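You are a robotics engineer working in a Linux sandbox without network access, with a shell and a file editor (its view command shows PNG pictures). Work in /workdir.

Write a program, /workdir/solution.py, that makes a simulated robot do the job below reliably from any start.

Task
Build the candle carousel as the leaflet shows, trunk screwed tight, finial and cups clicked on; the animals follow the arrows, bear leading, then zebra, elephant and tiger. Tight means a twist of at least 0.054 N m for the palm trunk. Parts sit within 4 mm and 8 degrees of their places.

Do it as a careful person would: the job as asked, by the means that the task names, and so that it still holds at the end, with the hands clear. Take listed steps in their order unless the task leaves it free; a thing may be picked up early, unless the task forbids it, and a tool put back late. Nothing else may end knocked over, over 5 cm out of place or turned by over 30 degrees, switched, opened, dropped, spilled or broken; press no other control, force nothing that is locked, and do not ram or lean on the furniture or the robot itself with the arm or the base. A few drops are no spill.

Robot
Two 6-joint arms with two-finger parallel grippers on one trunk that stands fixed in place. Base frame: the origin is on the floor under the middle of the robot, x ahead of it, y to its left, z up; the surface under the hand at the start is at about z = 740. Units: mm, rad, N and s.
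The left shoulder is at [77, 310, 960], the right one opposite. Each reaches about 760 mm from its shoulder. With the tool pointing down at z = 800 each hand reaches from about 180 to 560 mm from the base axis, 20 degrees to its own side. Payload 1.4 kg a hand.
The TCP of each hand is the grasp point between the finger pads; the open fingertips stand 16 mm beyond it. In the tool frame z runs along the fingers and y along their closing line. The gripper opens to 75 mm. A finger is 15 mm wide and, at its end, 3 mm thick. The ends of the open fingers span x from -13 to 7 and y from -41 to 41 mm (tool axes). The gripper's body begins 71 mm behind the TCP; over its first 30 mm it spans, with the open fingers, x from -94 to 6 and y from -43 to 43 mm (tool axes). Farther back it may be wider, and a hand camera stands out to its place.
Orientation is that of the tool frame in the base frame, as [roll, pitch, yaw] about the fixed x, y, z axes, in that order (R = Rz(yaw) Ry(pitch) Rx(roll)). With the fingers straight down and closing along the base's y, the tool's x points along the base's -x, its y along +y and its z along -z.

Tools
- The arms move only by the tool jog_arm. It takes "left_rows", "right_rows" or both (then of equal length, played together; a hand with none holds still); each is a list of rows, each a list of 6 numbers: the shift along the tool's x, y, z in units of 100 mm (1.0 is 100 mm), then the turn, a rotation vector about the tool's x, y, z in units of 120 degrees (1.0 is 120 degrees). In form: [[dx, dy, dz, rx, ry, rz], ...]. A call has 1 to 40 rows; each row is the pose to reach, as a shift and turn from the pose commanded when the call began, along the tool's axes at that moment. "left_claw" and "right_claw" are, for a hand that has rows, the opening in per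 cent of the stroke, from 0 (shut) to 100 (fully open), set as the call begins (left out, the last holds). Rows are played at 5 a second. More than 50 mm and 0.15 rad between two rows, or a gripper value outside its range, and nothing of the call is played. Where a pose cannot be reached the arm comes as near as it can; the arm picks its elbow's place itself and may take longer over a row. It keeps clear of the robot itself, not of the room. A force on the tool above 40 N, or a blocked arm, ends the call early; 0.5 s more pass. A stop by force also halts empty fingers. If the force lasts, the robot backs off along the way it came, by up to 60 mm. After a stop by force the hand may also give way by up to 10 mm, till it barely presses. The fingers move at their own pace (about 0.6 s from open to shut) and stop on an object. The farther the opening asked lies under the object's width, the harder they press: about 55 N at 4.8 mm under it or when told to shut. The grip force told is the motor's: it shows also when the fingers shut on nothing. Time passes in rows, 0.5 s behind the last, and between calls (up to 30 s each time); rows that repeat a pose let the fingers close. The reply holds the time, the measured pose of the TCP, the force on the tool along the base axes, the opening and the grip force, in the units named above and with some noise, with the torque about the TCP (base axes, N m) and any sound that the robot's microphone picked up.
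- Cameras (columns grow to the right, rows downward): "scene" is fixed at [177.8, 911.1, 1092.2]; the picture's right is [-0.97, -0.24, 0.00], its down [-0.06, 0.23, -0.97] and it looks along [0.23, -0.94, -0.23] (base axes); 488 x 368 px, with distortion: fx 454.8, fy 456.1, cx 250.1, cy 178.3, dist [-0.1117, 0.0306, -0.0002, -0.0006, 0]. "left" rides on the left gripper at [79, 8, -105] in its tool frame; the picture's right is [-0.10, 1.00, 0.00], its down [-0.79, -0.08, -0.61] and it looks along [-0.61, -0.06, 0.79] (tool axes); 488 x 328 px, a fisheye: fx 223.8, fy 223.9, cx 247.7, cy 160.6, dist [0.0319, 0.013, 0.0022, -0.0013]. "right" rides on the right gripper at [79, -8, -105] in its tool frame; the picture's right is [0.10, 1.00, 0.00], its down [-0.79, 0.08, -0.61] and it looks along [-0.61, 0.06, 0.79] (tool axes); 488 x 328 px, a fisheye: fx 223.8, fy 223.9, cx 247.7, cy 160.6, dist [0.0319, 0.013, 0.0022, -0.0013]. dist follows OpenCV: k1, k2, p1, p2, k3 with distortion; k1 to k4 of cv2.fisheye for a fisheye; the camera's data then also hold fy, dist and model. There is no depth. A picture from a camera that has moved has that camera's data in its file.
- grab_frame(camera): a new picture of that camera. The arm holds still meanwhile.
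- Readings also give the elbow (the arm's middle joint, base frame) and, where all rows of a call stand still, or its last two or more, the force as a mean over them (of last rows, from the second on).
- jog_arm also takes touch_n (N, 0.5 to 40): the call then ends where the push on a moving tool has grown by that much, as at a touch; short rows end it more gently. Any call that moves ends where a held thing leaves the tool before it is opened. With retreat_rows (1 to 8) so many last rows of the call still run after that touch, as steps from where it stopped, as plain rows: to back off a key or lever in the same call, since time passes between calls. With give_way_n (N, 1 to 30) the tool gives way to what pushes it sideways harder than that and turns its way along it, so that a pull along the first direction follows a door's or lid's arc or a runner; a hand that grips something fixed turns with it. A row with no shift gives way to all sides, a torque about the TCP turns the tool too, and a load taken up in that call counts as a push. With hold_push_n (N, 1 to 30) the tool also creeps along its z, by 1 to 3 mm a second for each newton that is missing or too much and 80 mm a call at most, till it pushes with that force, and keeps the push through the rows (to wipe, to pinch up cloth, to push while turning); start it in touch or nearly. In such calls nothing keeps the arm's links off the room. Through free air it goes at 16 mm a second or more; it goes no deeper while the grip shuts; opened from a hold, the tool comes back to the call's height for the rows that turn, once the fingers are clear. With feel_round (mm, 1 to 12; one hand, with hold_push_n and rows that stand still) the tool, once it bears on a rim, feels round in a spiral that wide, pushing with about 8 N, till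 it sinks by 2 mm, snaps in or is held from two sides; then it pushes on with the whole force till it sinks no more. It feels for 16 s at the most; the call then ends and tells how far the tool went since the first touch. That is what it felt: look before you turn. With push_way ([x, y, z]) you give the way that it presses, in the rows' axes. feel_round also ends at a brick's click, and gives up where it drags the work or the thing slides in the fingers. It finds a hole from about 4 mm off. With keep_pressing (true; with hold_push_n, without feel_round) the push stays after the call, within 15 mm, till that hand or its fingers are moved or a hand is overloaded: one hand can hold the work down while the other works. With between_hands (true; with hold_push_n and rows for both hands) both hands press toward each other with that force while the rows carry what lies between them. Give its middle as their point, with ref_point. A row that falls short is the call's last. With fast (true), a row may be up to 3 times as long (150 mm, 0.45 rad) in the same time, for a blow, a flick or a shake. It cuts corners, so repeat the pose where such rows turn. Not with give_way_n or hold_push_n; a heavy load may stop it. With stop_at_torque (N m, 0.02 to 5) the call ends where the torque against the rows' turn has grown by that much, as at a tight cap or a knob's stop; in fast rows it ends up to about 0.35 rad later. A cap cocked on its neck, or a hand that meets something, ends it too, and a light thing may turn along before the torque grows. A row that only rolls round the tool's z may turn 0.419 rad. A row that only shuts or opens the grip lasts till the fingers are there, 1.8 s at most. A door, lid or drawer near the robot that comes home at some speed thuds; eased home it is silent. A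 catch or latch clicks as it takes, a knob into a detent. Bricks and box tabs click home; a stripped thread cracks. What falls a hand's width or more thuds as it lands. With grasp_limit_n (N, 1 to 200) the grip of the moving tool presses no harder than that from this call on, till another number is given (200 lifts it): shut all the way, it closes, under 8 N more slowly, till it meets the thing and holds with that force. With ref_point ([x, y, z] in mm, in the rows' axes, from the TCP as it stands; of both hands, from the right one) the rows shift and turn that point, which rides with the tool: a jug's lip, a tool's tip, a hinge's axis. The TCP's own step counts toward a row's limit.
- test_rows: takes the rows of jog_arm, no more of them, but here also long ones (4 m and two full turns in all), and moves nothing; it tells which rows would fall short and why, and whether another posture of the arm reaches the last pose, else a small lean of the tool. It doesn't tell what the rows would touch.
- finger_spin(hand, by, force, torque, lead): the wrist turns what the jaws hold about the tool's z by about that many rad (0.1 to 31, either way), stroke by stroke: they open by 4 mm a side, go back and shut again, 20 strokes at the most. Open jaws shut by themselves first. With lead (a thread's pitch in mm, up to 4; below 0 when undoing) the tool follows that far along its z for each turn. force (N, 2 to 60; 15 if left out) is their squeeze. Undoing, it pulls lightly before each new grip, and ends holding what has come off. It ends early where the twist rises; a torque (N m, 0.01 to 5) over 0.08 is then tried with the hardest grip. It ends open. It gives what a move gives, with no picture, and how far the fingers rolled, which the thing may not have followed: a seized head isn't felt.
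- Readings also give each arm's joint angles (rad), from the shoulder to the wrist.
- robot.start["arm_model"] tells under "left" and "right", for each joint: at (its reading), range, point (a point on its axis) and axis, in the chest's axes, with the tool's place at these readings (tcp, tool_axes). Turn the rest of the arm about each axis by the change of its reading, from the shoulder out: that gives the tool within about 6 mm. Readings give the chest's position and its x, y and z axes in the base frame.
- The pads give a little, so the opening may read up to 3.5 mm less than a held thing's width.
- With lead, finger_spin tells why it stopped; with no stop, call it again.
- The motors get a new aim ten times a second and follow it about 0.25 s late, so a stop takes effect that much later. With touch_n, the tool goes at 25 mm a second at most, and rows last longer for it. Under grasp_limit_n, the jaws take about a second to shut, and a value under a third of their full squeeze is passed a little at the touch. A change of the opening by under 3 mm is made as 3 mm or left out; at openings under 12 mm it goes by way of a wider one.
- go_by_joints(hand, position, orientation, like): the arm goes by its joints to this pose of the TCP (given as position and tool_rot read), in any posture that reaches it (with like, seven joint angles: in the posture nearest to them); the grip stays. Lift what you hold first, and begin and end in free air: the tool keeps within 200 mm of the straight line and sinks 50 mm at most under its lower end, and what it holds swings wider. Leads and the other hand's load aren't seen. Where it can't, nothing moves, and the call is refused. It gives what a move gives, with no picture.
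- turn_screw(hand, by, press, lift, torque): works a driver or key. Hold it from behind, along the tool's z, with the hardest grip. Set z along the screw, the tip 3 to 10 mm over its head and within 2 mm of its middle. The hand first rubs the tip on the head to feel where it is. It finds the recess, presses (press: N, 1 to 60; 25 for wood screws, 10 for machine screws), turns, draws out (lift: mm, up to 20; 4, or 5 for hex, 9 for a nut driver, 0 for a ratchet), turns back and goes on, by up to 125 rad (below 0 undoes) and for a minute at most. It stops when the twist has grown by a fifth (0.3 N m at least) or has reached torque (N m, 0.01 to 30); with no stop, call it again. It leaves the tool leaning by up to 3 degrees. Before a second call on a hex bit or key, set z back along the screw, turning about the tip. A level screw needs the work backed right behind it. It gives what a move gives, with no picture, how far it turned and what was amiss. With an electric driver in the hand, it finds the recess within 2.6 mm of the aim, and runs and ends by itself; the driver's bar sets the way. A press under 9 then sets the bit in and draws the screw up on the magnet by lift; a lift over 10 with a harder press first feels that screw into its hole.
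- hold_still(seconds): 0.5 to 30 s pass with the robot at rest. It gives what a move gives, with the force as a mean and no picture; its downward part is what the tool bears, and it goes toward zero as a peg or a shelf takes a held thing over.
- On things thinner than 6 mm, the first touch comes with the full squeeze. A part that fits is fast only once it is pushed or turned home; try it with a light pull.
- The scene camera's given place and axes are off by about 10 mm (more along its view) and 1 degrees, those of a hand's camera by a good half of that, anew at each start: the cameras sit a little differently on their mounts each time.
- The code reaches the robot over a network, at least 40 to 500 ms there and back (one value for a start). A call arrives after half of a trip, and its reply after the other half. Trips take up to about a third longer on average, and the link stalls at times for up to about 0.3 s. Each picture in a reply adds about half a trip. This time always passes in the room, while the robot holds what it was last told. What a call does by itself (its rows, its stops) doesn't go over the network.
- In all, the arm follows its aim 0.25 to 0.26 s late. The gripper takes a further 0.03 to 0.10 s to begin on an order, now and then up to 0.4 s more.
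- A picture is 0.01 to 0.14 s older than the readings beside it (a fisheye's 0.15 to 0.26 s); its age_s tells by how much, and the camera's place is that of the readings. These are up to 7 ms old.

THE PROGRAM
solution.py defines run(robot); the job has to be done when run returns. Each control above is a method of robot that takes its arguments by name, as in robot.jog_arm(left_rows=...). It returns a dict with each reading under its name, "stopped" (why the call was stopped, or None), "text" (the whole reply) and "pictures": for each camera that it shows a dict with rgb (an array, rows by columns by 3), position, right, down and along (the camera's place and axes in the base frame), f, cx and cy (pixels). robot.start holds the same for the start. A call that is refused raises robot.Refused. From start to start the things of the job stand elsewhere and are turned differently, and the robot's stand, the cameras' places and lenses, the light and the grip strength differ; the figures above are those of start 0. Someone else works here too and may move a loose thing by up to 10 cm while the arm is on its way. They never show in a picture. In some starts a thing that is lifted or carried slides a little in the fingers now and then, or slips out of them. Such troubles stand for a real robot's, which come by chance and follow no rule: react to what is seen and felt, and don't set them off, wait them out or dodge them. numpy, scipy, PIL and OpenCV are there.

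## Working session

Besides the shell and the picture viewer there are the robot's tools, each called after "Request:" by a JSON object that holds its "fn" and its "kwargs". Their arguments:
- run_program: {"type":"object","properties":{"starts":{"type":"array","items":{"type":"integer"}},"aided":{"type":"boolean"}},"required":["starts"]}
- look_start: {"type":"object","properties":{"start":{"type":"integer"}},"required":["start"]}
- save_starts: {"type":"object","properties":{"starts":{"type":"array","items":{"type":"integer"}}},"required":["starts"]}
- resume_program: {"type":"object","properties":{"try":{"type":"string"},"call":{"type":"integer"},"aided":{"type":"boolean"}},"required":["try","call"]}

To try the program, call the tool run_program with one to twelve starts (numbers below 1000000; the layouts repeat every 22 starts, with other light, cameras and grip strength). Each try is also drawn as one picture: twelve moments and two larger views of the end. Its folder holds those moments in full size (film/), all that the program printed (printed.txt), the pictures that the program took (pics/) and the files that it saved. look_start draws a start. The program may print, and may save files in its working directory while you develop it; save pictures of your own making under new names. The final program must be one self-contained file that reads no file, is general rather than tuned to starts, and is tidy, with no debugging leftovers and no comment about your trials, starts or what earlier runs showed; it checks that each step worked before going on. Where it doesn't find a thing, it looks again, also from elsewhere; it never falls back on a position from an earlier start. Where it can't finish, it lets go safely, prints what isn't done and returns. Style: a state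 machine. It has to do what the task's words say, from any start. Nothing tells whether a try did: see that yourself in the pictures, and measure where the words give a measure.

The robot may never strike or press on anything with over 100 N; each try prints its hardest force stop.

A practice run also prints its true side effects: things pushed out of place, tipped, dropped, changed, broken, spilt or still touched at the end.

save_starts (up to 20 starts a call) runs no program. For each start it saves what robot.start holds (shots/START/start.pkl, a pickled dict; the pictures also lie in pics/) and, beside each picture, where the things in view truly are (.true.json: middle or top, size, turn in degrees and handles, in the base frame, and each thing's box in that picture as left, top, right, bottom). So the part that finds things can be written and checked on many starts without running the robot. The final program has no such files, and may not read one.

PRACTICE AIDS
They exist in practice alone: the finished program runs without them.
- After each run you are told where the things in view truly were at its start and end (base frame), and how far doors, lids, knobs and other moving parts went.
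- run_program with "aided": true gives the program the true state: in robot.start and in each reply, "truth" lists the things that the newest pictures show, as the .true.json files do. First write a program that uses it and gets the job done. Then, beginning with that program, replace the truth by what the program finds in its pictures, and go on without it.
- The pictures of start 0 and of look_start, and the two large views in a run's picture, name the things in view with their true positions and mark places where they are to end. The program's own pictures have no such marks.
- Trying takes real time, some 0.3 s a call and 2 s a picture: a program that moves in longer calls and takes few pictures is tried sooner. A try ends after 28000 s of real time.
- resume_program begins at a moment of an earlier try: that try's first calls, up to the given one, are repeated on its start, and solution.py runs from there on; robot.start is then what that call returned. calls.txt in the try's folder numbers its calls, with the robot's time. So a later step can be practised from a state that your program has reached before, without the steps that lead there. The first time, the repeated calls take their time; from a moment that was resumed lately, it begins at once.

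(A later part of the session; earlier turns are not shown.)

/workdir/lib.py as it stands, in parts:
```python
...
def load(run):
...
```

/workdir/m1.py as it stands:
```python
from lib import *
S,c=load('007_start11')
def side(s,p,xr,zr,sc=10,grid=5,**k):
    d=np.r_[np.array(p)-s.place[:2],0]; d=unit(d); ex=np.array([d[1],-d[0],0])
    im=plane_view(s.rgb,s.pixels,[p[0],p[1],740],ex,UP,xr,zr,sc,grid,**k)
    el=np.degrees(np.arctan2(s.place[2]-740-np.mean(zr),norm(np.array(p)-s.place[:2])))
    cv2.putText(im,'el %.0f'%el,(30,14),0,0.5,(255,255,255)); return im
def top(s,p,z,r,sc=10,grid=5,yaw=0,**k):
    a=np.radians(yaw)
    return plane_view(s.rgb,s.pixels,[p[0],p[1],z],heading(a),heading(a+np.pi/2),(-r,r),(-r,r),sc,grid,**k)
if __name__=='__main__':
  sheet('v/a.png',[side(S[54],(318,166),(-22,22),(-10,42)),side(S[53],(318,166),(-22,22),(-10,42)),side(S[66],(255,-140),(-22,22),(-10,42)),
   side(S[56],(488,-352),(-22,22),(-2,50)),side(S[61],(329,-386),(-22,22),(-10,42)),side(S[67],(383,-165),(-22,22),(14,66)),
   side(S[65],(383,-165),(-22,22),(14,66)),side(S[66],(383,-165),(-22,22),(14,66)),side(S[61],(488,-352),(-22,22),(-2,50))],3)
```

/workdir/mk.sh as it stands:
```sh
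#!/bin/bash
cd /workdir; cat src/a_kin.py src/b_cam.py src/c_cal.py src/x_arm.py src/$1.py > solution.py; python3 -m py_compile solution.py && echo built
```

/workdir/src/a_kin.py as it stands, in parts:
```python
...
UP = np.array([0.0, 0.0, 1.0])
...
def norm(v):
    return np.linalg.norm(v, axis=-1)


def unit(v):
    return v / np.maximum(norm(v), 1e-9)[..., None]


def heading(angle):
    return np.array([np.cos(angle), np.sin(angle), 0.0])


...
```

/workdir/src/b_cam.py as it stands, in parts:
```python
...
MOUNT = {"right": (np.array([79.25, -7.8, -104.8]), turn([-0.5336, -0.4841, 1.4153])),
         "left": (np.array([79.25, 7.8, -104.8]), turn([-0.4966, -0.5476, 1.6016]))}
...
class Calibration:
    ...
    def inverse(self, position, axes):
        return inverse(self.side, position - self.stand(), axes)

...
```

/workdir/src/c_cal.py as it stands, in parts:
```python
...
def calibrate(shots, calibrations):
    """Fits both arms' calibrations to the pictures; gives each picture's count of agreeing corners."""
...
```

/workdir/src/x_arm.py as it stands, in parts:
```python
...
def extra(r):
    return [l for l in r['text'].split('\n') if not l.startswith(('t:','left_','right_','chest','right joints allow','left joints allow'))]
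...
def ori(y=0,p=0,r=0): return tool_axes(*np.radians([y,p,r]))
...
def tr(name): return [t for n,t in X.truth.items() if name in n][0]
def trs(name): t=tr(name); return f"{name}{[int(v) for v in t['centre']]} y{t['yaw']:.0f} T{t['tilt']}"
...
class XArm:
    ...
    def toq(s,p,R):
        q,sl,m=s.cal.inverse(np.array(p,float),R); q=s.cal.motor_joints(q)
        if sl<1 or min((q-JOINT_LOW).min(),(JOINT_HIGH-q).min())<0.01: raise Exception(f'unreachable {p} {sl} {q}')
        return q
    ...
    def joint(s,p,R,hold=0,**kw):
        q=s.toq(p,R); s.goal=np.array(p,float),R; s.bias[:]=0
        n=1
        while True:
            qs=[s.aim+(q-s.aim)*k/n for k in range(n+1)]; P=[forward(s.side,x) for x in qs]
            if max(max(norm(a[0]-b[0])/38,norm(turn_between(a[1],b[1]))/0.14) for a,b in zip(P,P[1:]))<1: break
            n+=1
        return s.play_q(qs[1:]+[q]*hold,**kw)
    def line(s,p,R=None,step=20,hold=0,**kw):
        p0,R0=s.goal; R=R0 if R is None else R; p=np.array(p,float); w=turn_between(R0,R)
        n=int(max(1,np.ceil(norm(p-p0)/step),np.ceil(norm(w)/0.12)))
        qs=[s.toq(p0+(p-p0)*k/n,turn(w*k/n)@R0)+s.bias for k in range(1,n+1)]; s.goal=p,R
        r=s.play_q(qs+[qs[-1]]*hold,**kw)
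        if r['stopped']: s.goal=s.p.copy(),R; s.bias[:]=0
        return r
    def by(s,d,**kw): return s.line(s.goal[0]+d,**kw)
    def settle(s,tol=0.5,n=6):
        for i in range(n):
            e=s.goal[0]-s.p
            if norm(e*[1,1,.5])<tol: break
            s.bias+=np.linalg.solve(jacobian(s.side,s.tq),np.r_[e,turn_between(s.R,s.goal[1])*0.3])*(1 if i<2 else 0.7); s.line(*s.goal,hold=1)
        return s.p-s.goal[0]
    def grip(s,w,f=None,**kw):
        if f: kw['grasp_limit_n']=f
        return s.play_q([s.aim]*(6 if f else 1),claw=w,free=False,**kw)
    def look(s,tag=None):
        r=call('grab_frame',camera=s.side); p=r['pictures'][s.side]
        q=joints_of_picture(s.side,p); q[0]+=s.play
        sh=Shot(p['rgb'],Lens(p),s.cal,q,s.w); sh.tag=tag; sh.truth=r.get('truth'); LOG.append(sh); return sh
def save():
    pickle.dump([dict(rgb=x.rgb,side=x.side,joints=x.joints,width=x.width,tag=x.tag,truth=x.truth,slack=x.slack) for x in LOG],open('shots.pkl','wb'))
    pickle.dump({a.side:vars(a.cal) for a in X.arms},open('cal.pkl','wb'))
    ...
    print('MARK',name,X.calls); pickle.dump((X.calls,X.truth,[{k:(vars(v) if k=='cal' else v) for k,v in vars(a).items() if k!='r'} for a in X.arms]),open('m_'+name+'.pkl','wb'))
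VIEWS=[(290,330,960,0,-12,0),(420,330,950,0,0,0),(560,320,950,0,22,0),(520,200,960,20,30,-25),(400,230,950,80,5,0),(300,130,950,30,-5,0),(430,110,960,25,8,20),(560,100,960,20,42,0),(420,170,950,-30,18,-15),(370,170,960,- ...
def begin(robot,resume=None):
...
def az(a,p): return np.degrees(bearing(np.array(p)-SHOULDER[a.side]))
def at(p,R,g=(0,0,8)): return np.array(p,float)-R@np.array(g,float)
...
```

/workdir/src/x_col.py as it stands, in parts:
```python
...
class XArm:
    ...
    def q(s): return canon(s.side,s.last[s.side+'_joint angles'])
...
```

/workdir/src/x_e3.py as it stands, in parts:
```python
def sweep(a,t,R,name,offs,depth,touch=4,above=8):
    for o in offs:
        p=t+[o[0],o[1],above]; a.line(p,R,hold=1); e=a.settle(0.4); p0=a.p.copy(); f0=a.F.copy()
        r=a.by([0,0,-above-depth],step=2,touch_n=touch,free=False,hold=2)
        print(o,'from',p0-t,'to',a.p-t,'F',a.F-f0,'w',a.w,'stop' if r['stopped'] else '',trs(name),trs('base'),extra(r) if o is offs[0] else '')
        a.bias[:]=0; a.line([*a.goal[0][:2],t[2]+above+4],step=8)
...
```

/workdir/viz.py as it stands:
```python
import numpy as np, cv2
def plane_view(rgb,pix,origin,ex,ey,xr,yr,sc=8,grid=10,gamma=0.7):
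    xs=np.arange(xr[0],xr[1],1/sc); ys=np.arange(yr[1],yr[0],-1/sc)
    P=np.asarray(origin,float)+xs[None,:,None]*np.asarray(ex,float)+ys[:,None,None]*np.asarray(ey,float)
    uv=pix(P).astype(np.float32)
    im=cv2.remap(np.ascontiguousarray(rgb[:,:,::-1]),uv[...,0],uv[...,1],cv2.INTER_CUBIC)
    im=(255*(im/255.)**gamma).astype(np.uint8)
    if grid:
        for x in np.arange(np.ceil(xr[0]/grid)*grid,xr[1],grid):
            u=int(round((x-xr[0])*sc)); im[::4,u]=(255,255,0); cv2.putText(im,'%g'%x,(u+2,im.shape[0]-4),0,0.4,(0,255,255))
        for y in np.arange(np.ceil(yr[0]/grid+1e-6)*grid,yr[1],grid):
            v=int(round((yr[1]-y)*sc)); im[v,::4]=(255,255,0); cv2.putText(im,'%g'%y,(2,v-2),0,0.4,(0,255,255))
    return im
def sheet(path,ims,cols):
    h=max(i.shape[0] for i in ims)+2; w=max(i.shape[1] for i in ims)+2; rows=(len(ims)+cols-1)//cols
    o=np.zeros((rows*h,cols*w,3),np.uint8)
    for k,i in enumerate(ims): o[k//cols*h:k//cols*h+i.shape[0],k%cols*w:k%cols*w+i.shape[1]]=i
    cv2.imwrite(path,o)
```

View /workdir/v/a.png

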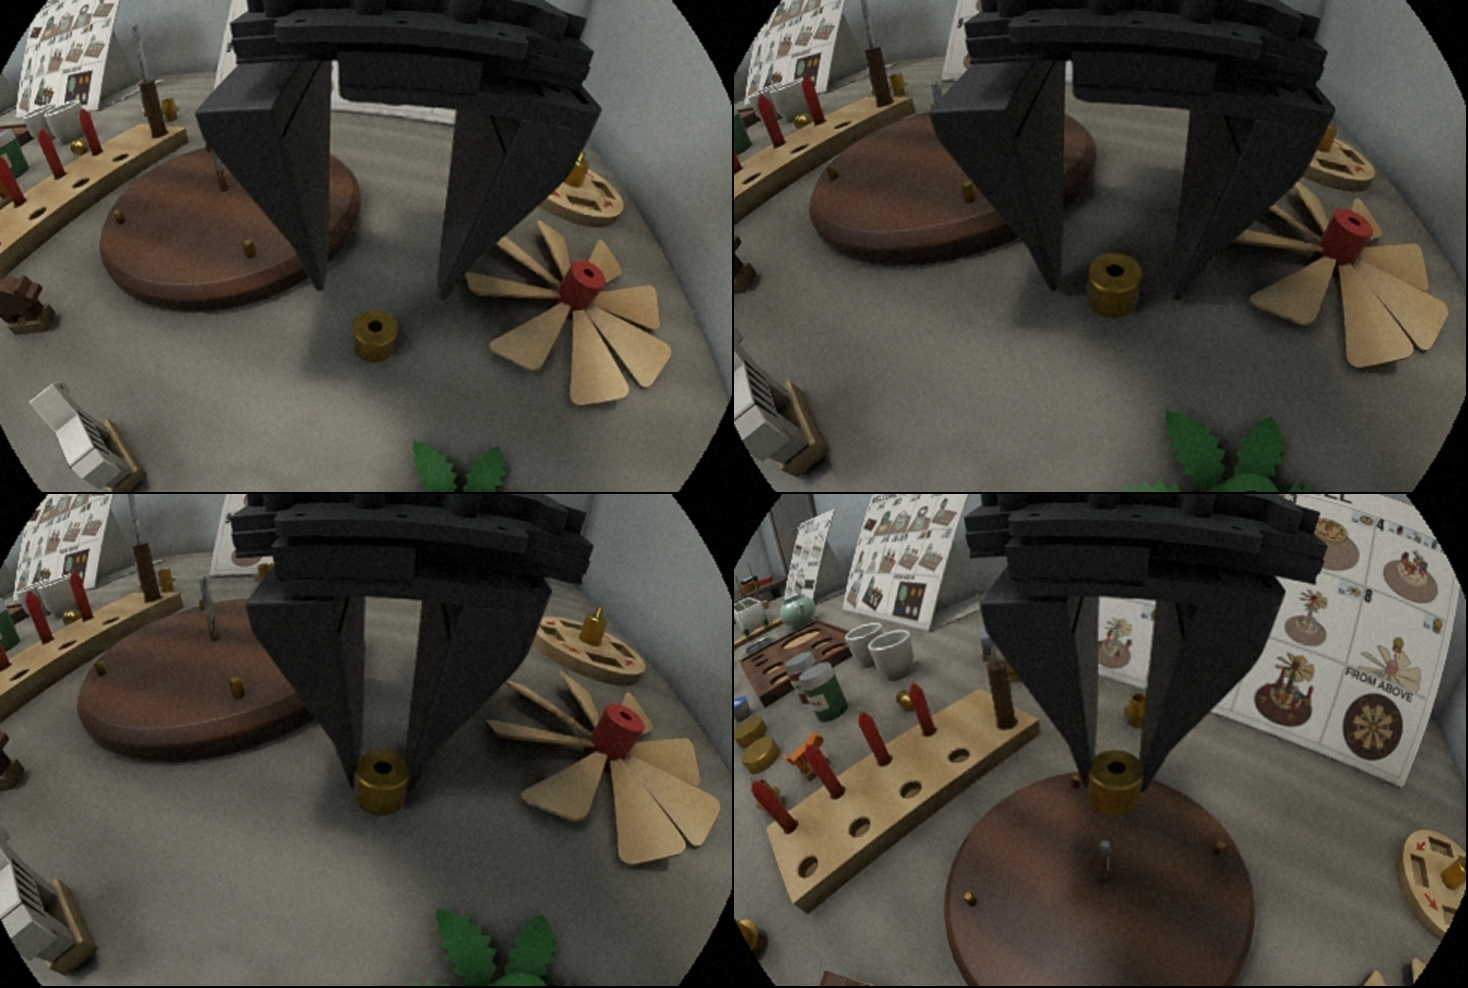

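```bash
cd /workdir && cat > m6.py <<'EOF'
from m1 import *
S,c=load('008_start10')
ims=[]
for s in S[-4:-1]: ims.append(top(s,(355,-245),756,20,10,5)); print(s.tcp+s.tool@[0,0,8])
s=S[-1]; p=s.tcp+s.tool@[0,0,8]; print(p); ims.append(top(s,p,p[2]+5,20,10,5)); ims.append(top(s,(433,-115),800,20,10,5))
for s in S[-4:-3]: ims.append(side(s,(433,-115),(-20,20),(25,65)))
sheet('v/a.png',ims,3)
EOF
python3 m6.py
sed -n 1,6p src/x_e3.py >> src/x_arm.py; tail -7 src/x_arm.py
cat > src/x_e5.py <<'EOF'
def run(robot):
  a,b=begin(robot,'008_start10/collar')
  try:
    c=np.array(tr('base')['centre'])
    R=ori(az(a,c),10); t=at([c[0]+2,c[1]+2,811],R); a.joint(t+[0,0,40],R); a.look('collar'); print(trs('collar'),a.p+a.R@[0,0,8])
    sweep(a,t,R,'collar',[(x,0) for x in range(-4,5)]+[(0,y) for y in range(-4,5)],12)
  finally: save()
EOF
./mk.sh x_e5
```

```text
[ 354.88 -245.02  786.13]
[ 355.43 -245.12  750.2 ]
[ 356.55 -243.28  749.67]
[ 433.26 -115.63  851.45]
    a.grip(0,f); print('picked',tag,'err',e,'w',a.w,'g',a.g,'after',a.p-t); a.look(tag); a.bias[:]=0; a.line([*t[:2],top])
def sweep(a,t,R,name,offs,depth,touch=4,above=8):
    for o in offs:
        p=t+[o[0],o[1],above]; a.line(p,R,hold=1); e=a.settle(0.4); p0=a.p.copy(); f0=a.F.copy()
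        r=a.by([0,0,-above-depth],step=2,touch_n=touch,free=False,hold=2)
        print(o,'from',p0-t,'to',a.p-t,'F',a.F-f0,'w',a.w,'stop' if r['stopped'] else '',trs(name),trs('base'),extra(r) if o is offs[0] else '')
        a.bias[:]=0; a.line([*a.goal[0][:2],t[2]+above+4],step=8)
built
```

View /workdir/v/a.png

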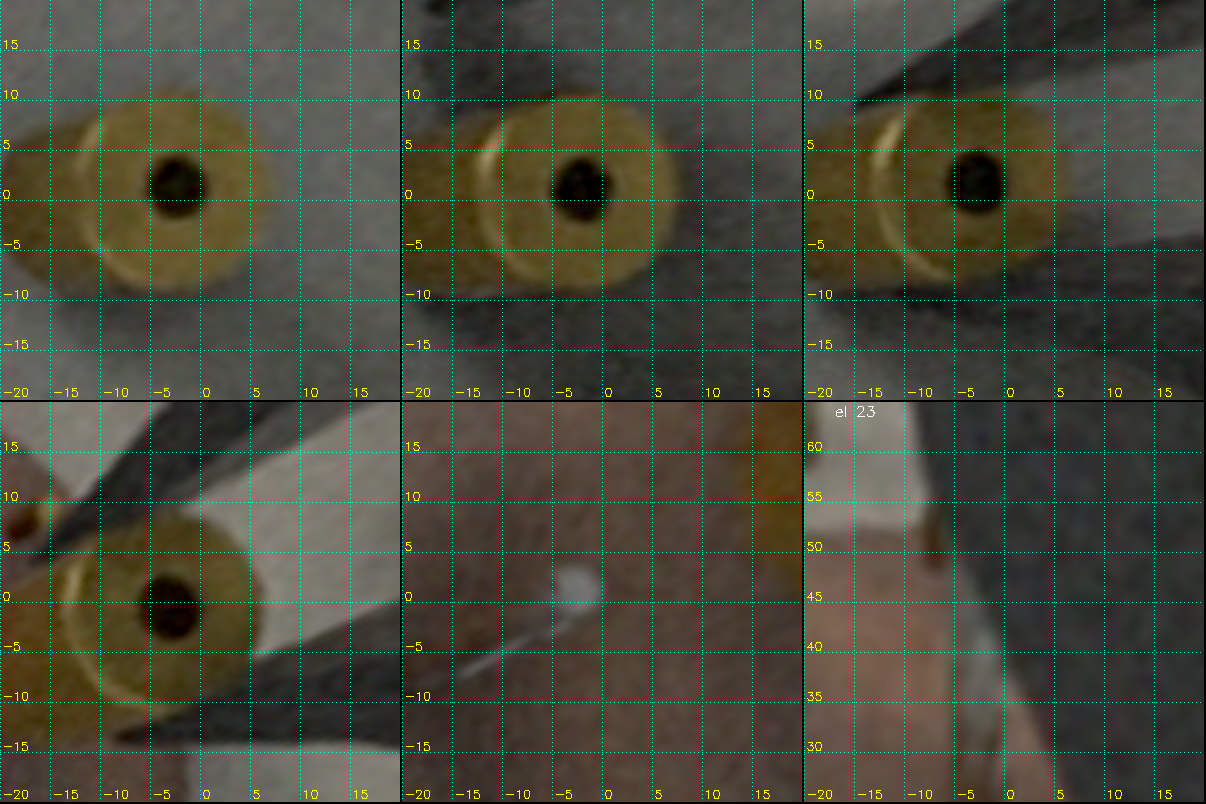

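Request:
{"fn": "resume_program", "kwargs": {"try": "008_start10", "call": 159, "aided": true}}

```text
start 10: the program ran to its end; ended at 308 s after 140 calls; force stops 0; side effects: none; picture: runs/009_start10/film.png
truly, at the start (base frame, mm): carousel base middle [433.0, -115.0, 770.0], turned -90.0 degrees; brass collar middle [355.0, -245.0, 748.0], turned 118.0 degrees; carousel turntable middle [556.0, -384.0, 761.0], turned 95.0 degrees; wooden tiger middle [368.0, 178.0, 758.0], turned 9.0 degrees; wooden elephant middle [629.0, 183.0, 760.0], turned 52.0 degrees; wooden zebra middle [260.0, -157.0, 763.0], turned 68.0 degrees; wooden bear middle [292.0, -47.0, 758.0], turned -60.0 degrees; palm crown middle [284.0, -294.0, 751.0], turned 97.0 degrees; carousel fan middle [407.0, -352.0, 754.0], turned 95.0 degrees; thin red candle middle [318.0, 106.0, 779.0], turned 84.0 degrees; thin red candle middle [368.0, 101.0, 779.0], turned 84.0 degrees; thin red candle middle [417.0, 96.0, 779.0], turned 84.0 degrees; thin red candle middle [467.0, 91.0, 779.0], turned 84.0 degrees; palm trunk middle [517.0, 36.0, 813.0], turned 84.0 degrees; brass finial middle [492.0, 175.0, 750.0], turned 9.0 degrees; candle cup middle [603.0, 105.0, 755.0], turned -146.0 degrees
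truly, at the end (base frame, mm): carousel base middle [433.0, -115.0, 770.0], turned -90.0 degrees; brass collar middle [393.0, -104.0, 767.0], turned 33.0 degrees; carousel turntable middle [556.0, -384.0, 761.0], turned 95.0 degrees; wooden tiger middle [368.0, 178.0, 758.0], turned 9.0 degrees; wooden elephant middle [629.0, 183.0, 760.0], turned 52.0 degrees; wooden zebra middle [260.0, -157.0, 763.0], turned 68.0 degrees; wooden bear middle [292.0, -47.0, 758.0], turned -60.0 degrees; palm crown middle [284.0, -294.0, 751.0], turned 97.0 degrees; carousel fan middle [407.0, -352.0, 754.0], turned 95.0 degrees; thin red candle middle [318.0, 106.0, 779.0], turned 84.0 degrees; thin red candle middle [368.0, 101.0, 779.0], turned 84.0 degrees; thin red candle middle [417.0, 96.0, 779.0], turned 84.0 degrees; thin red candle middle [467.0, 91.0, 779.0], turned 84.0 degrees; palm trunk middle [517.0, 36.0, 813.0], turned 84.0 degrees; brass finial middle [492.0, 175.0, 750.0], turned 9.0 degrees; candle cup middle [603.0, 105.0, 755.0], turned -146.0 degrees
90 T0 ["stopped in row 9 (right hand): the force on the tool changed by as much as was asked; the commanded pose now lies on the row's line, as far along as the tool got"]
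(-3, 0) from [-4.  -0.4  6.8] to [-0.9  1.2  5.3] F [1.8 1.5 2. ] w 8.2 stop collar[393, -104, 767] y33 T90 base[433, -115, 770] y-90 T0 
(-2, 0) from [-2.   0.1  8.3] to [-0.3  0.8 -4.3] F [ 1.3  0.8 -1. ] w 0.5 stop collar[393, -104, 767] y33 T90 base[433, -115, 770] y-90 T0 
(-1, 0) from [-0.7  0.   7.7] to [-0.1  0.3 -4.9] F [-0.9 -0.4  2.7] w 0.5  collar[393, -104, 767] y33 T90 base[433, -115, 770] y-90 T0 
(0, 0) from [-0.   0.2  7.7] to [-0.4 -0.  -4.1] F [-0.8  0.9  1. ] w 0.5 stop collar[393, -104, 767] y33 T90 base[433, -115, 770] y-90 T0 
(1, 0) from [ 1.2 -0.3  7.7] to [ 1.8  0.2 -4.6] F [ 0.  -1.2  0.9] w 0.5 stop collar[393, -104, 767] y33 T90 base[433, -115, 770] y-90 T0 
(2, 0) from [ 2.2 -0.2  7.7] to [ 4.   0.4 -6.9] F [1.  0.3 0.9] w 0.5  collar[393, -104, 767] y33 T90 base[433, -115, 770] y-90 T0 
(3, 0) from [ 2.7 -0.3  7.3] to [ 4.5  0.6 -9. ] F [ 0.8 -1.3 -1.7] w 0.5  collar[393, -104, 767] y33 T90 base[433, -115, 770] y-90 T0 
(4, 0) from [4.2 0.  8.1] to [  4.4  -0.2 -11. ] F [ 0.4 -0.3  1.3] w 0.5  collar[393, -104, 767] y33 T90 base[433, -115, 770] y-90 T0 
(0, -4) from [ 1.2 -4.5  7.4] to [ 2.  -3.7 -4.7] F [-1.3 -1.2  3.5] w 0.5  collar[393, -104, 767] y33 T90 base[433, -115, 770] y-90 T0 
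(0, -3) from [ 0.  -2.1  8.1] to [ 2.  -1.1 -4.4] F [ 1.2  1.  -0.5] w 0.5 stop collar[393, -104, 767] y33 T90 base[433, -115, 770] y-90 T0 
(0, -2) from [ 0.3 -1.8  8.6] to [ 2.2 -0.9 -5. ] F [-1.  -0.2  3.4] w 0.5  collar[393, -104, 767] y33 T90 base[433, -115, 770] y-90 T0 
(0, -1) from [-0.1 -1.2  7.9] to [ 1.7 -0.2 -4.3] F [-0.3 -0.9  0.2] w 0.5  collar[393, -104, 767] y33 T90 base[433, -115, 770] y-90 T0 
(0, 0) from [-0.3  0.4  8.1] to [ 0.4  0.7 -4.5] F [-0.2  0.1  0.2] w 0.5 stop collar[393, -104, 767] y33 T90 base[433, -115, 770] y-90 T0 
(0, 1) from [0.2 0.7 9.1] to [ 1.9  3.2 -5.5] F [-0.4  0.5  0.3] w 0.5  collar[393, -104, 767] y33 T90 base[433, -115, 770] y-90 T0 
(0, 2) from [-0.5  1.4  7. ] to [ 2.   2.6 -5.6] F [1.4 1.3 1. ] w 0.5  collar[393, -104, 767] y33 T90 base[433, -115, 770] y-90 T0 
(0, 3) from [-0.3  3.   8. ] to [ 1.   5.5 -7.6] F [-0.3 -0.5  0.6] w 0.5  collar[393, -104, 767] y33 T90 base[433, -115, 770] y-90 T0 
(0, 4) from [-0.4  3.3  7. ] to [ 1.7  4.  -6.7] F [1.5 0.3 1. ] w 0.5  collar[393, -104, 767] y33 T90 base[433, -115, 770] y-90 T0
```

```bash
cd /workdir && head -3 runs/009_start10/printed.txt; cat > an3.py <<'EOF'
from lib import *
for run in ('006_start11','006_start17'):
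  L=pickle.load(open(f'runs/{run}/log.pkl','rb'))
  def canon(q): return np.array([q[0],q[1],q[3]-np.pi/2,q[4]-np.pi/2,-(q[5]-np.pi/2),-q[6]])
  last=None;k=0
  for r in L:
    if 'cmd' in r and r.get('mtag') and r['mtag'][0] in('it','rep','rep2'):
        a=inverse('right',*r['cmd'][1:])[0]; q=canon(r['right_joint angles'])
        k+=1
        if last is not None and (k<20 or 48<k<62): print(r['mtag'][0],'da',((a-last[0])*1e3).round(0),'dq',((q-last[1])*1e3).round(0),'lag',((a-q)*1e3).round(0))
        last=a,q
  break
EOF
python3 an3.py
```

```text
collar[433, -117, 851] y136 T0 [ 435.2 -114.3  851.4]
(-4, 0) from [-3.   1.2  8.2] to [-3.1  0.2 -2. ] F [2.7 1.3 0.4] w 17.8 stop collar[429, -115, 808] y137 T0 base[433, -115, 770] y-90 T0 ["stopped in row 9 (right hand): the force on the tool changed by as much as was asked; the commanded pose now lies on the row's line, as far along as the tool got"]
(-3, 0) from [-4.  -0.4  6.8] to [-0.9  1.2  5.3] F [1.8 1.5 2. ] w 8.2 stop collar[393, -104, 767] y33 T90 base[433, -115, 770] y-90 T0 
it da [ 2.  1.  4. -5. -1. -2.] dq [ 2.  3. -4.  2.  1. -7.] lag [ 3.  6. -0.  1. -6. -3.]
it da [-1.  0.  0. -1.  0.  1.] dq [0. 0. 0. 0. 0. 0.] lag [ 1.  6.  0.  0. -6. -2.]
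it da [-0.  0.  0. -1.  0.  0.] dq [0. 0. 0. 0. 0. 0.] lag [ 1.  6.  1. -0. -6. -1.]
it da [-0.  0.  0. -1.  0.  0.] dq [0. 0. 0. 0. 0. 0.] lag [ 1.  6.  1. -1. -6. -1.]
it da [-0. -0.  1. -1.  0.  0.] dq [0. 0. 0. 0. 0. 0.] lag [ 1.  6.  2. -2. -6. -1.]
it da [-114.   16. -101.   85.   39.  107.] dq [-115.   13.  -84.   71.   28.  103.] lag [  2.   9. -15.  12.   5.   3.]
it da [ 4.  5. -9.  4. -1. -4.] dq [ 3.  5. -8.  4.  0.  0.] lag [  4.   9. -16.  12.   4.  -1.]
it da [ 0. -1.  1.  0. -0. -0.] dq [ 2.  0. -2.  3.  0. -2.] lag [  2.   8. -13.   9.   4.   0.]
it da [-0.  1. -1. -0.  0.  0.] dq [0. 0. 0. 0. 0. 0.] lag [  2.   9. -14.   9.   4.   1.]
it da [-0.  1. -1. -0.  0.  0.] dq [-2.  3. -7.  2.  0.  2.] lag [ 3.  6. -8.  7.  4. -1.]
it da [ 0. -4.  8. -5. -0. -0.] dq [ 2.  0.  2.  0.  0. -2.] lag [ 2.  3. -2.  2.  4.  1.]
it da [ 16. -27.   7.  20.  -5. -15.] dq [ 14. -17.   8.  19.  -1. -14.] lag [ 3. -7. -2.  3. -1.  0.]
it da [  2.  -1. -12.  13.  -1.  -2.] dq [ 5. -2. -8. 12.  0. -2.] lag [ 1. -7. -6.  4. -1. -0.]
it da [-2.  2. -8.  6.  1.  2.] dq [ -2.   0. -11.   6.   0.   0.] lag [ 1. -5. -3.  4. -1.  1.]
it da [-0. -2.  8. -6.  0.  0.] dq [0. 0. 2. 0. 0. 0.] lag [ 0. -7.  4. -2. -1.  2.]
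it da [-0. -2.  6. -5.  0.  0.] dq [ 0. -2.  7. -2.  0.  0.] lag [ 0. -6.  3. -5. -1.  2.]
it da [ 1.  3. -3. -0. -0. -1.] dq [0. 0. 0. 0. 0. 0.] lag [ 1. -3.  0. -5. -1.  2.]
it da [  99. -132.  193.  -60.  -34.  -93.] dq [  98. -129.  188.  -58.  -28.  -92.] lag [ 1. -7.  5. -7. -6.  1.]
rep da [-56. -51.  91. -40.  19.  53.] dq [-55. -49.  82. -29.  17.  54.] lag [ 1.  6.  3. -9. -4. -0.]
rep2 da [  0.   4.  15. -19.   0.   0.] dq [  0.   7.  10. -18.   0.   0.] lag [  1.   3.   8. -10.  -4.  -0.]
rep da [  0.  -4. -15.  19.   0.   0.] dq [  0.  -9. -12.  19.   0.   0.] lag [  1.   8.   5. -10.  -4.  -0.]
rep2 da [  0.   4.  15. -19.   0.   0.] dq [  0.   9.   9. -17.   0.   0.] lag [  1.   3.  11. -12.  -4.  -0.]
rep da [  0.  -4. -15.  19.   0.   0.] dq [  1.  -3. -18.  19.   0.  -2.] lag [ -0.   2.  14. -12.  -4.   2.]
rep2 da [  0.   4.  15. -19.   0.   0.] dq [ -1.   1.  21. -21.   0.   2.] lag [  1.   5.   8. -10.  -4.  -0.]
rep da [  0.  -4. -15.  19.   0.   0.] dq [  1.  -3. -17.  21.   0.  -2.] lag [ -0.   4.  10. -12.  -4.   2.]
rep2 da [  0.   4.  15. -19.   0.   0.] dq [ -1.   3.  17. -21.   0.   0.] lag [  1.   5.   8. -10.  -4.   2.]
rep da [  77.  221. -232.   11.  -26.  -72.] dq [  75.  224. -234.   12.  -24.  -68.] lag [  2.   2.  10. -11.  -6.  -2.]
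rep2 da [  0.   4.  14. -18.   0.   0.] dq [  1.   3.  11. -17.   0.   0.] lag [  1.   3.  12. -12.  -6.  -2.]
rep da [  0.  -4. -14.  18.   0.   0.] dq [  0.  -5. -11.  16.   0.  -2.] lag [  1.   4.  10. -10.  -6.  -0.]
rep2 da [  0.   4.  14. -18.   0.   0.] dq [  0.   5.  18. -21.   0.   0.] lag [ 1.  3.  5. -7. -6. -0.]
rep da [  0.  -4. -14.  18.   0.   0.] dq [  0.  -5. -19.  24.   0.   0.] lag [  1.   4.  11. -13.  -6.  -0.]
```

```bash
cd /workdir && ls runs/009_start10 runs/009_start10/film; sed -n 158,175p runs/009_start10/calls.txt | cut -c1-200; cat runs/009_start10/calls.txt | head -20 | cut -c1-200
```

```text
runs/009_start10:
cal.pkl
calls.txt
film
film.png
pics
printed.txt
shots.pkl
solution.py

runs/009_start10/film:
00_0s.png
01_19s.png
02_43s.png
03_63s.png
04_80s.png
05_101s.png
06_122s.png
07_154s.png
08_184s.png
09_216s.png
10_268s.png
11_308s.png
158 114.9 s grab_frame
159 117.4 s jog_arm
160 119.1 s jog_arm
161 119.3 s grab_frame
162 120.7 s jog_arm
163 121.8 s jog_arm
164 122.9 s jog_arm
165 124.0 s jog_arm
166 125.1 s jog_arm
167 126.2 s jog_arm
168 127.3 s jog_arm
169 129.7 s jog_arm
170 130.8 s jog_arm
171 132.0 s jog_arm
172 133.1 s jog_arm
173 134.2 s jog_arm
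174 135.3 s jog_arm
175 136.4 s jog_arm
1 0.8 s jog_arm
2 2.9 s jog_arm
3 3.1 s grab_frame
4 4.9 s jog_arm
5 5.1 s grab_frame
6 6.9 s jog_arm
7 7.2 s grab_frame
8 9.0 s jog_arm
9 9.2 s grab_frame
10 12.4 s jog_arm
11 12.5 s grab_frame
12 14.9 s jog_arm
13 15.2 s grab_frame
14 16.9 s jog_arm
15 17.1 s grab_frame
16 19.3 s jog_arm
17 19.5 s grab_frame
18 22.3 s jog_arm
19 22.5 s grab_frame
20 24.7 s jog_arm
```

View /workdir/runs/009_start10/film.png

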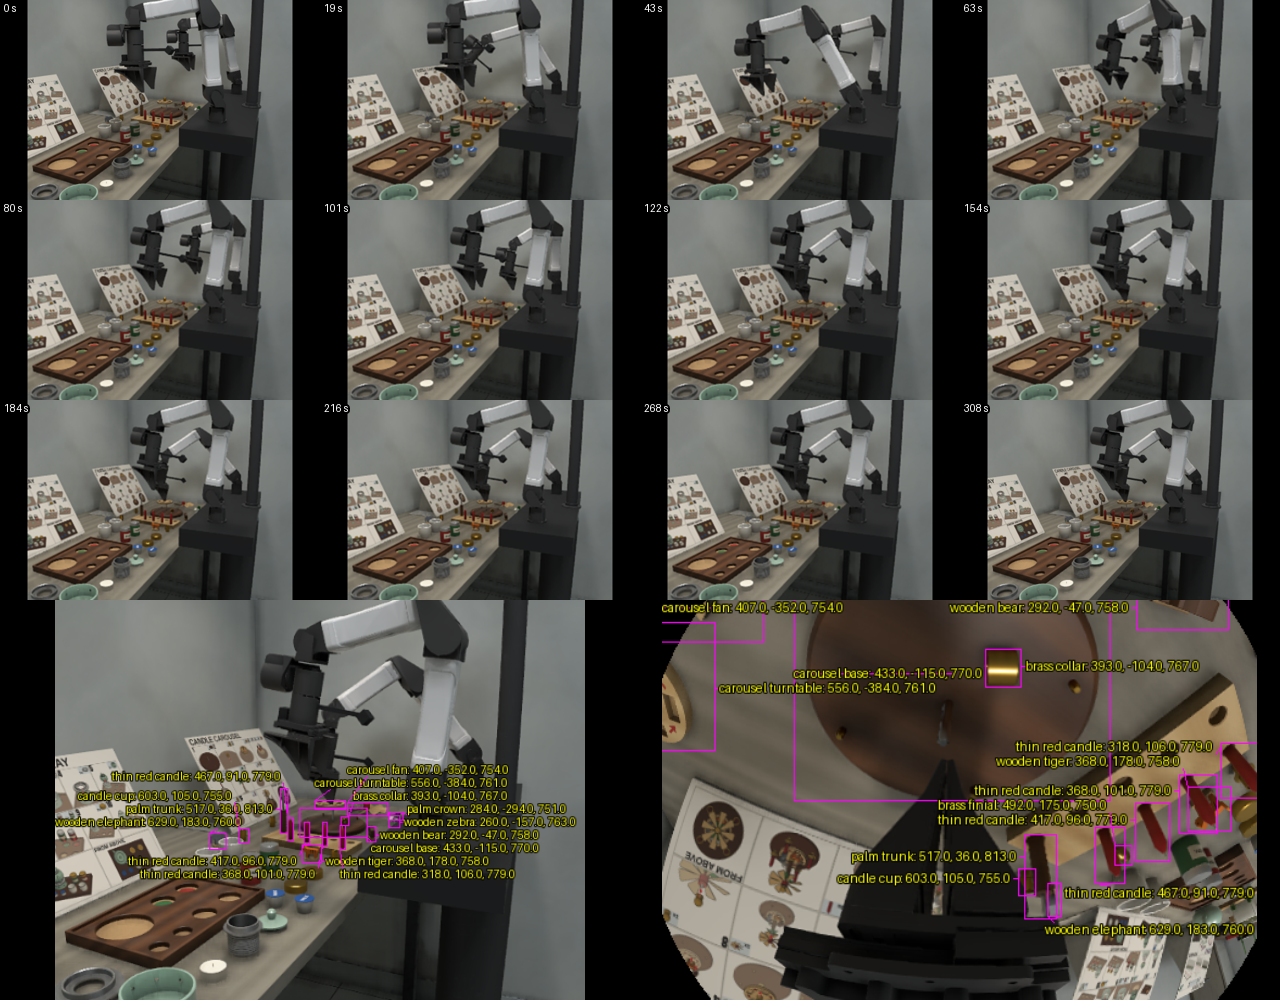

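```bash
cd /workdir && cat > m7.py <<'EOF'
from lib import *
S,c=load('007_start11')
calibrate(S[:68],[c['right'],c['left']])
pickle.dump(S,open('runs/007_start11/S.pkl','wb'))
def up(s,sc=1.5): return cv2.resize(np.ascontiguousarray(s.rgb[::-1,::-1,::-1]),None,fx=sc,fy=sc,interpolation=cv2.INTER_CUBIC)
def virt(s,p,half=32,sc=7):
    d=unit(np.array(p,float)-s.place); ex=unit(np.cross(d,UP)); ey=np.cross(ex,d)
    return plane_view(s.rgb,s.pixels,p,ex,ey,(-half,half),(-half,half),sc,0)
ims=[virt(S[i],(227,-218,758)) for i in (29,30,31,33,34,68)]+[virt(S[i],(199,-57,758)) for i in (38,39,51)]
sheet('v/a.png',ims,3)
ims=[virt(S[i],(208,102,763)) for i in (41,42,44,45)]+[virt(S[i],(209,21,750),16,14) for i in (46,47,48,50,51)]
sheet('v/b.png',ims,3)
EOF
python3 m7.py
```

```text
(no output)
```

View /workdir/v/a.png

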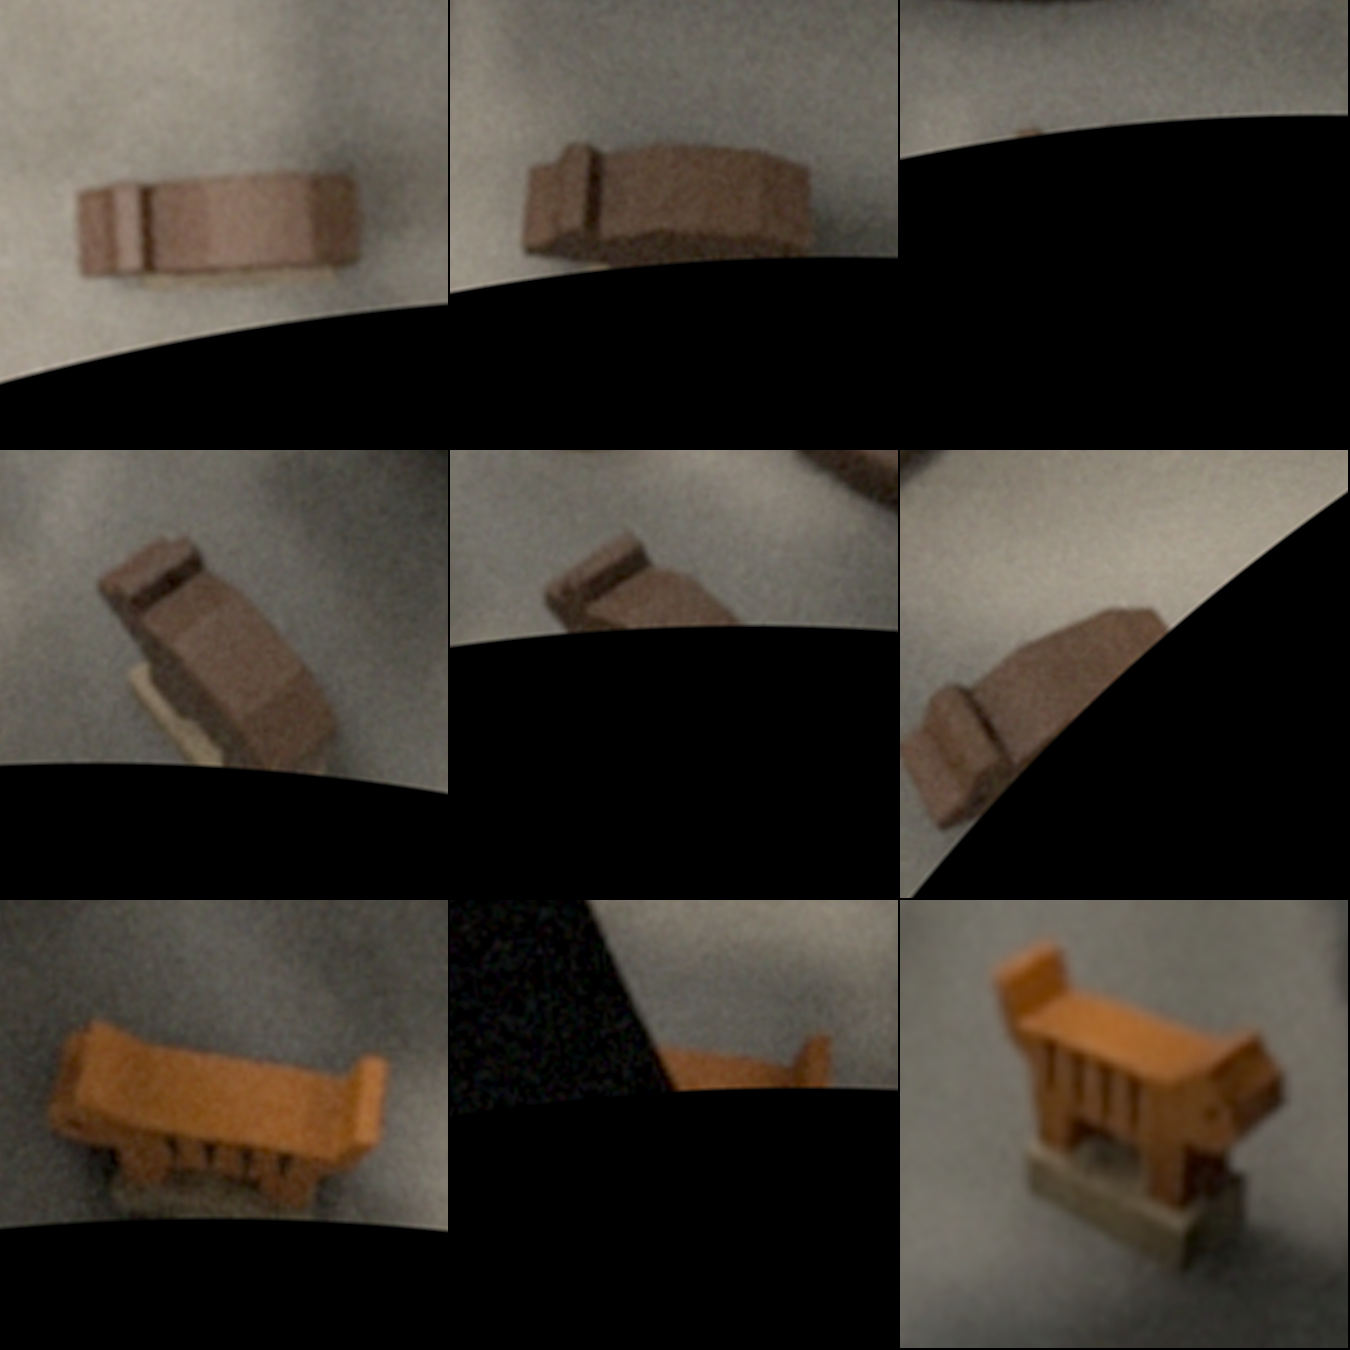

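View /workdir/v/b.png

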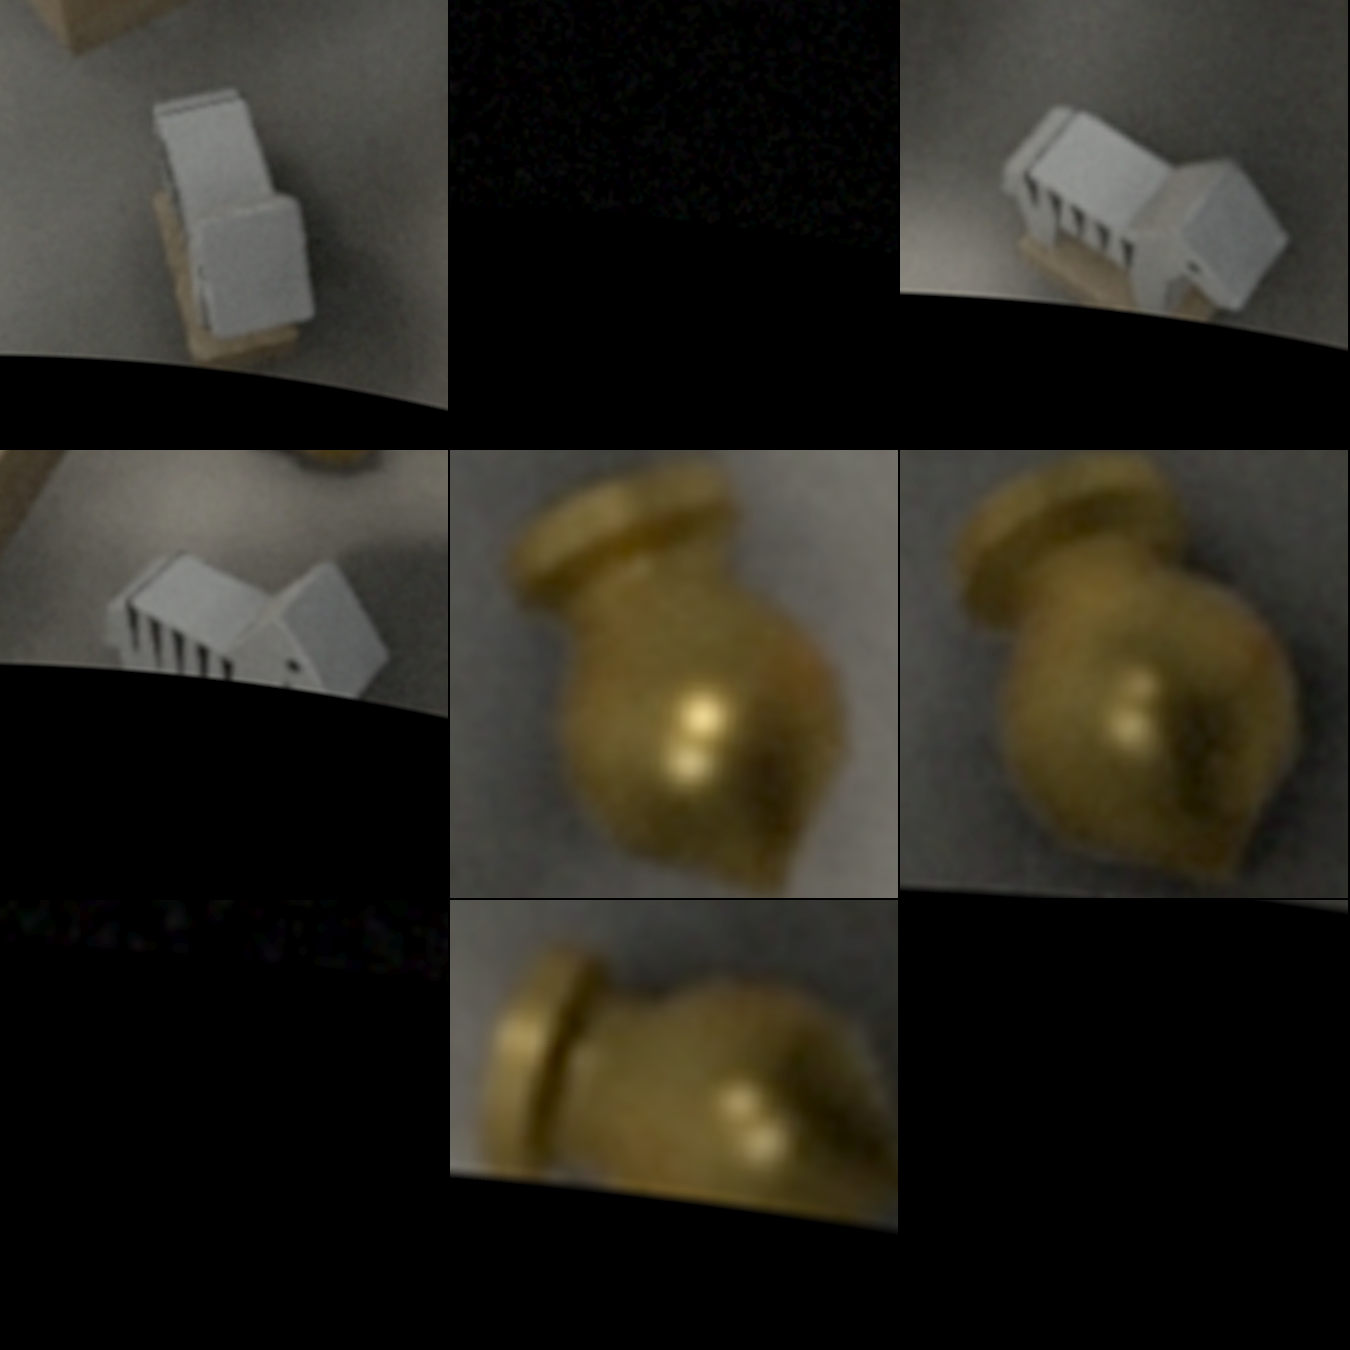

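```bash
cd /workdir && sed -i 's/(330,230,1100,10,5,0)/(340,230,1060,10,8,0)/' src/x_arm.py && cat > src/x_e6.py <<'EOF'
def view(x,name,p,yaw,pitch,dist,z,tag=None):
    R=ori(yaw,pitch); cam=np.r_[p[:2],z]-dist*heading(np.radians(yaw)); t=cam-R@MOUNT[x.side][0]
    try: x.toq(t,R); x.joint([*t[:2],900],R); x.line(t,hold=1); x.look(tag or name); x.by([0,0,900-t[2]])
    except Exception as e: print(name,yaw,pitch,str(e)[:60])
def run(robot):
  a,b=begin(robot)
  try:
    P=lambda n: np.array(tr(n)['centre'])
    for yaw in (20,0):
        view(a,'bear',P('bear'),yaw,45,125,818); 
    view(a,'bear',P('bear'),20,30,90,850)
    for yaw in (-32,-10): view(a,'zebra',P('zebra'),yaw,45,125,826)
    view(a,'zebra',P('zebra'),-32,30,90,865)
    view(a,'crown',P('crown'),-20,45,125,812); view(a,'crown',P('crown'),-20,10,50,890)
    view(a,'fan',P('fan'),-15,50,170,805); view(a,'fan',P('fan'),-15,0,30,910)
    view(a,'turntable',P('turntable'),-10,50,150,815); view(a,'turntable',P('turntable'),-10,25,80,880)
    view(a,'cup',P('cup'),35,50,140,800); view(a,'cup',P('cup'),35,50,185,785)
    a.joint([300,-300,980],ori(0,10))
    for yaw in (13,-10): view(b,'elephant',P('elephant'),yaw,45,125,822)
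    view(b,'elephant',P('elephant'),13,30,90,860)
    for yaw in (30,10): view(b,'tiger',P('tiger'),yaw,45,125,818)
    view(b,'tiger',P('tiger'),30,30,90,850)
    for yaw in (-35,-50): view(b,'trunk',P('trunk'),yaw,55,175,835)
    view(b,'candle',np.array([443,60,0]),-45,50,175,800)
    b.joint([300,300,980],ori(0,10))
    c=P('base'); R=ori(az(a,c),30); t=at([c[0],c[1],790],R); D=[]
    a.joint([*t[:2],900],R,claw=30); a.line(t+[0,0,35],hold=1); a.settle(1); a.look('base'); a.line(t,step=10,hold=1); a.settle(0.7); a.look('base'); a.grip(0,60); print('w',a.w,a.g); a.look('base')
    for k in range(14):
        r=a.by([0,-5,0],step=5,free=False,hold=2); print(k,a.p-t,'F',a.F,trs('base'),extra(r)); D.append((a.aim.copy(),a.q.copy(),a.F,a.M))
        if norm(a.F)>25 or r['stopped']: break
    a.goal=a.p.copy(),R; a.bias[:]=0; a.line(a.p,free=False); a.grip(30); a.by([0,0,60])
    c=P('base'); a.grip(0,200); R=ori(az(a,c),10); t=at([c[0]-55,c[1]-10,762],R,(0,0,16)); a.joint(t+[0,0,60],R); a.line(t,hold=1); a.settle()
    for k in range(14):
        r=a.by([0,0,-2],free=False,hold=2); print(k,a.p-t,'F',a.F,'M',a.M*10,(a.aim-a.q)*1e3); D.append((a.aim.copy(),a.q.copy(),a.F,a.M))
        if norm(a.F)>28 or r['stopped']: break
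    a.by([0,0,80]); pickle.dump(D,open('stiff.pkl','wb'))
  finally: save()
EOF
./mk.sh x_e6
```

```text
built
```

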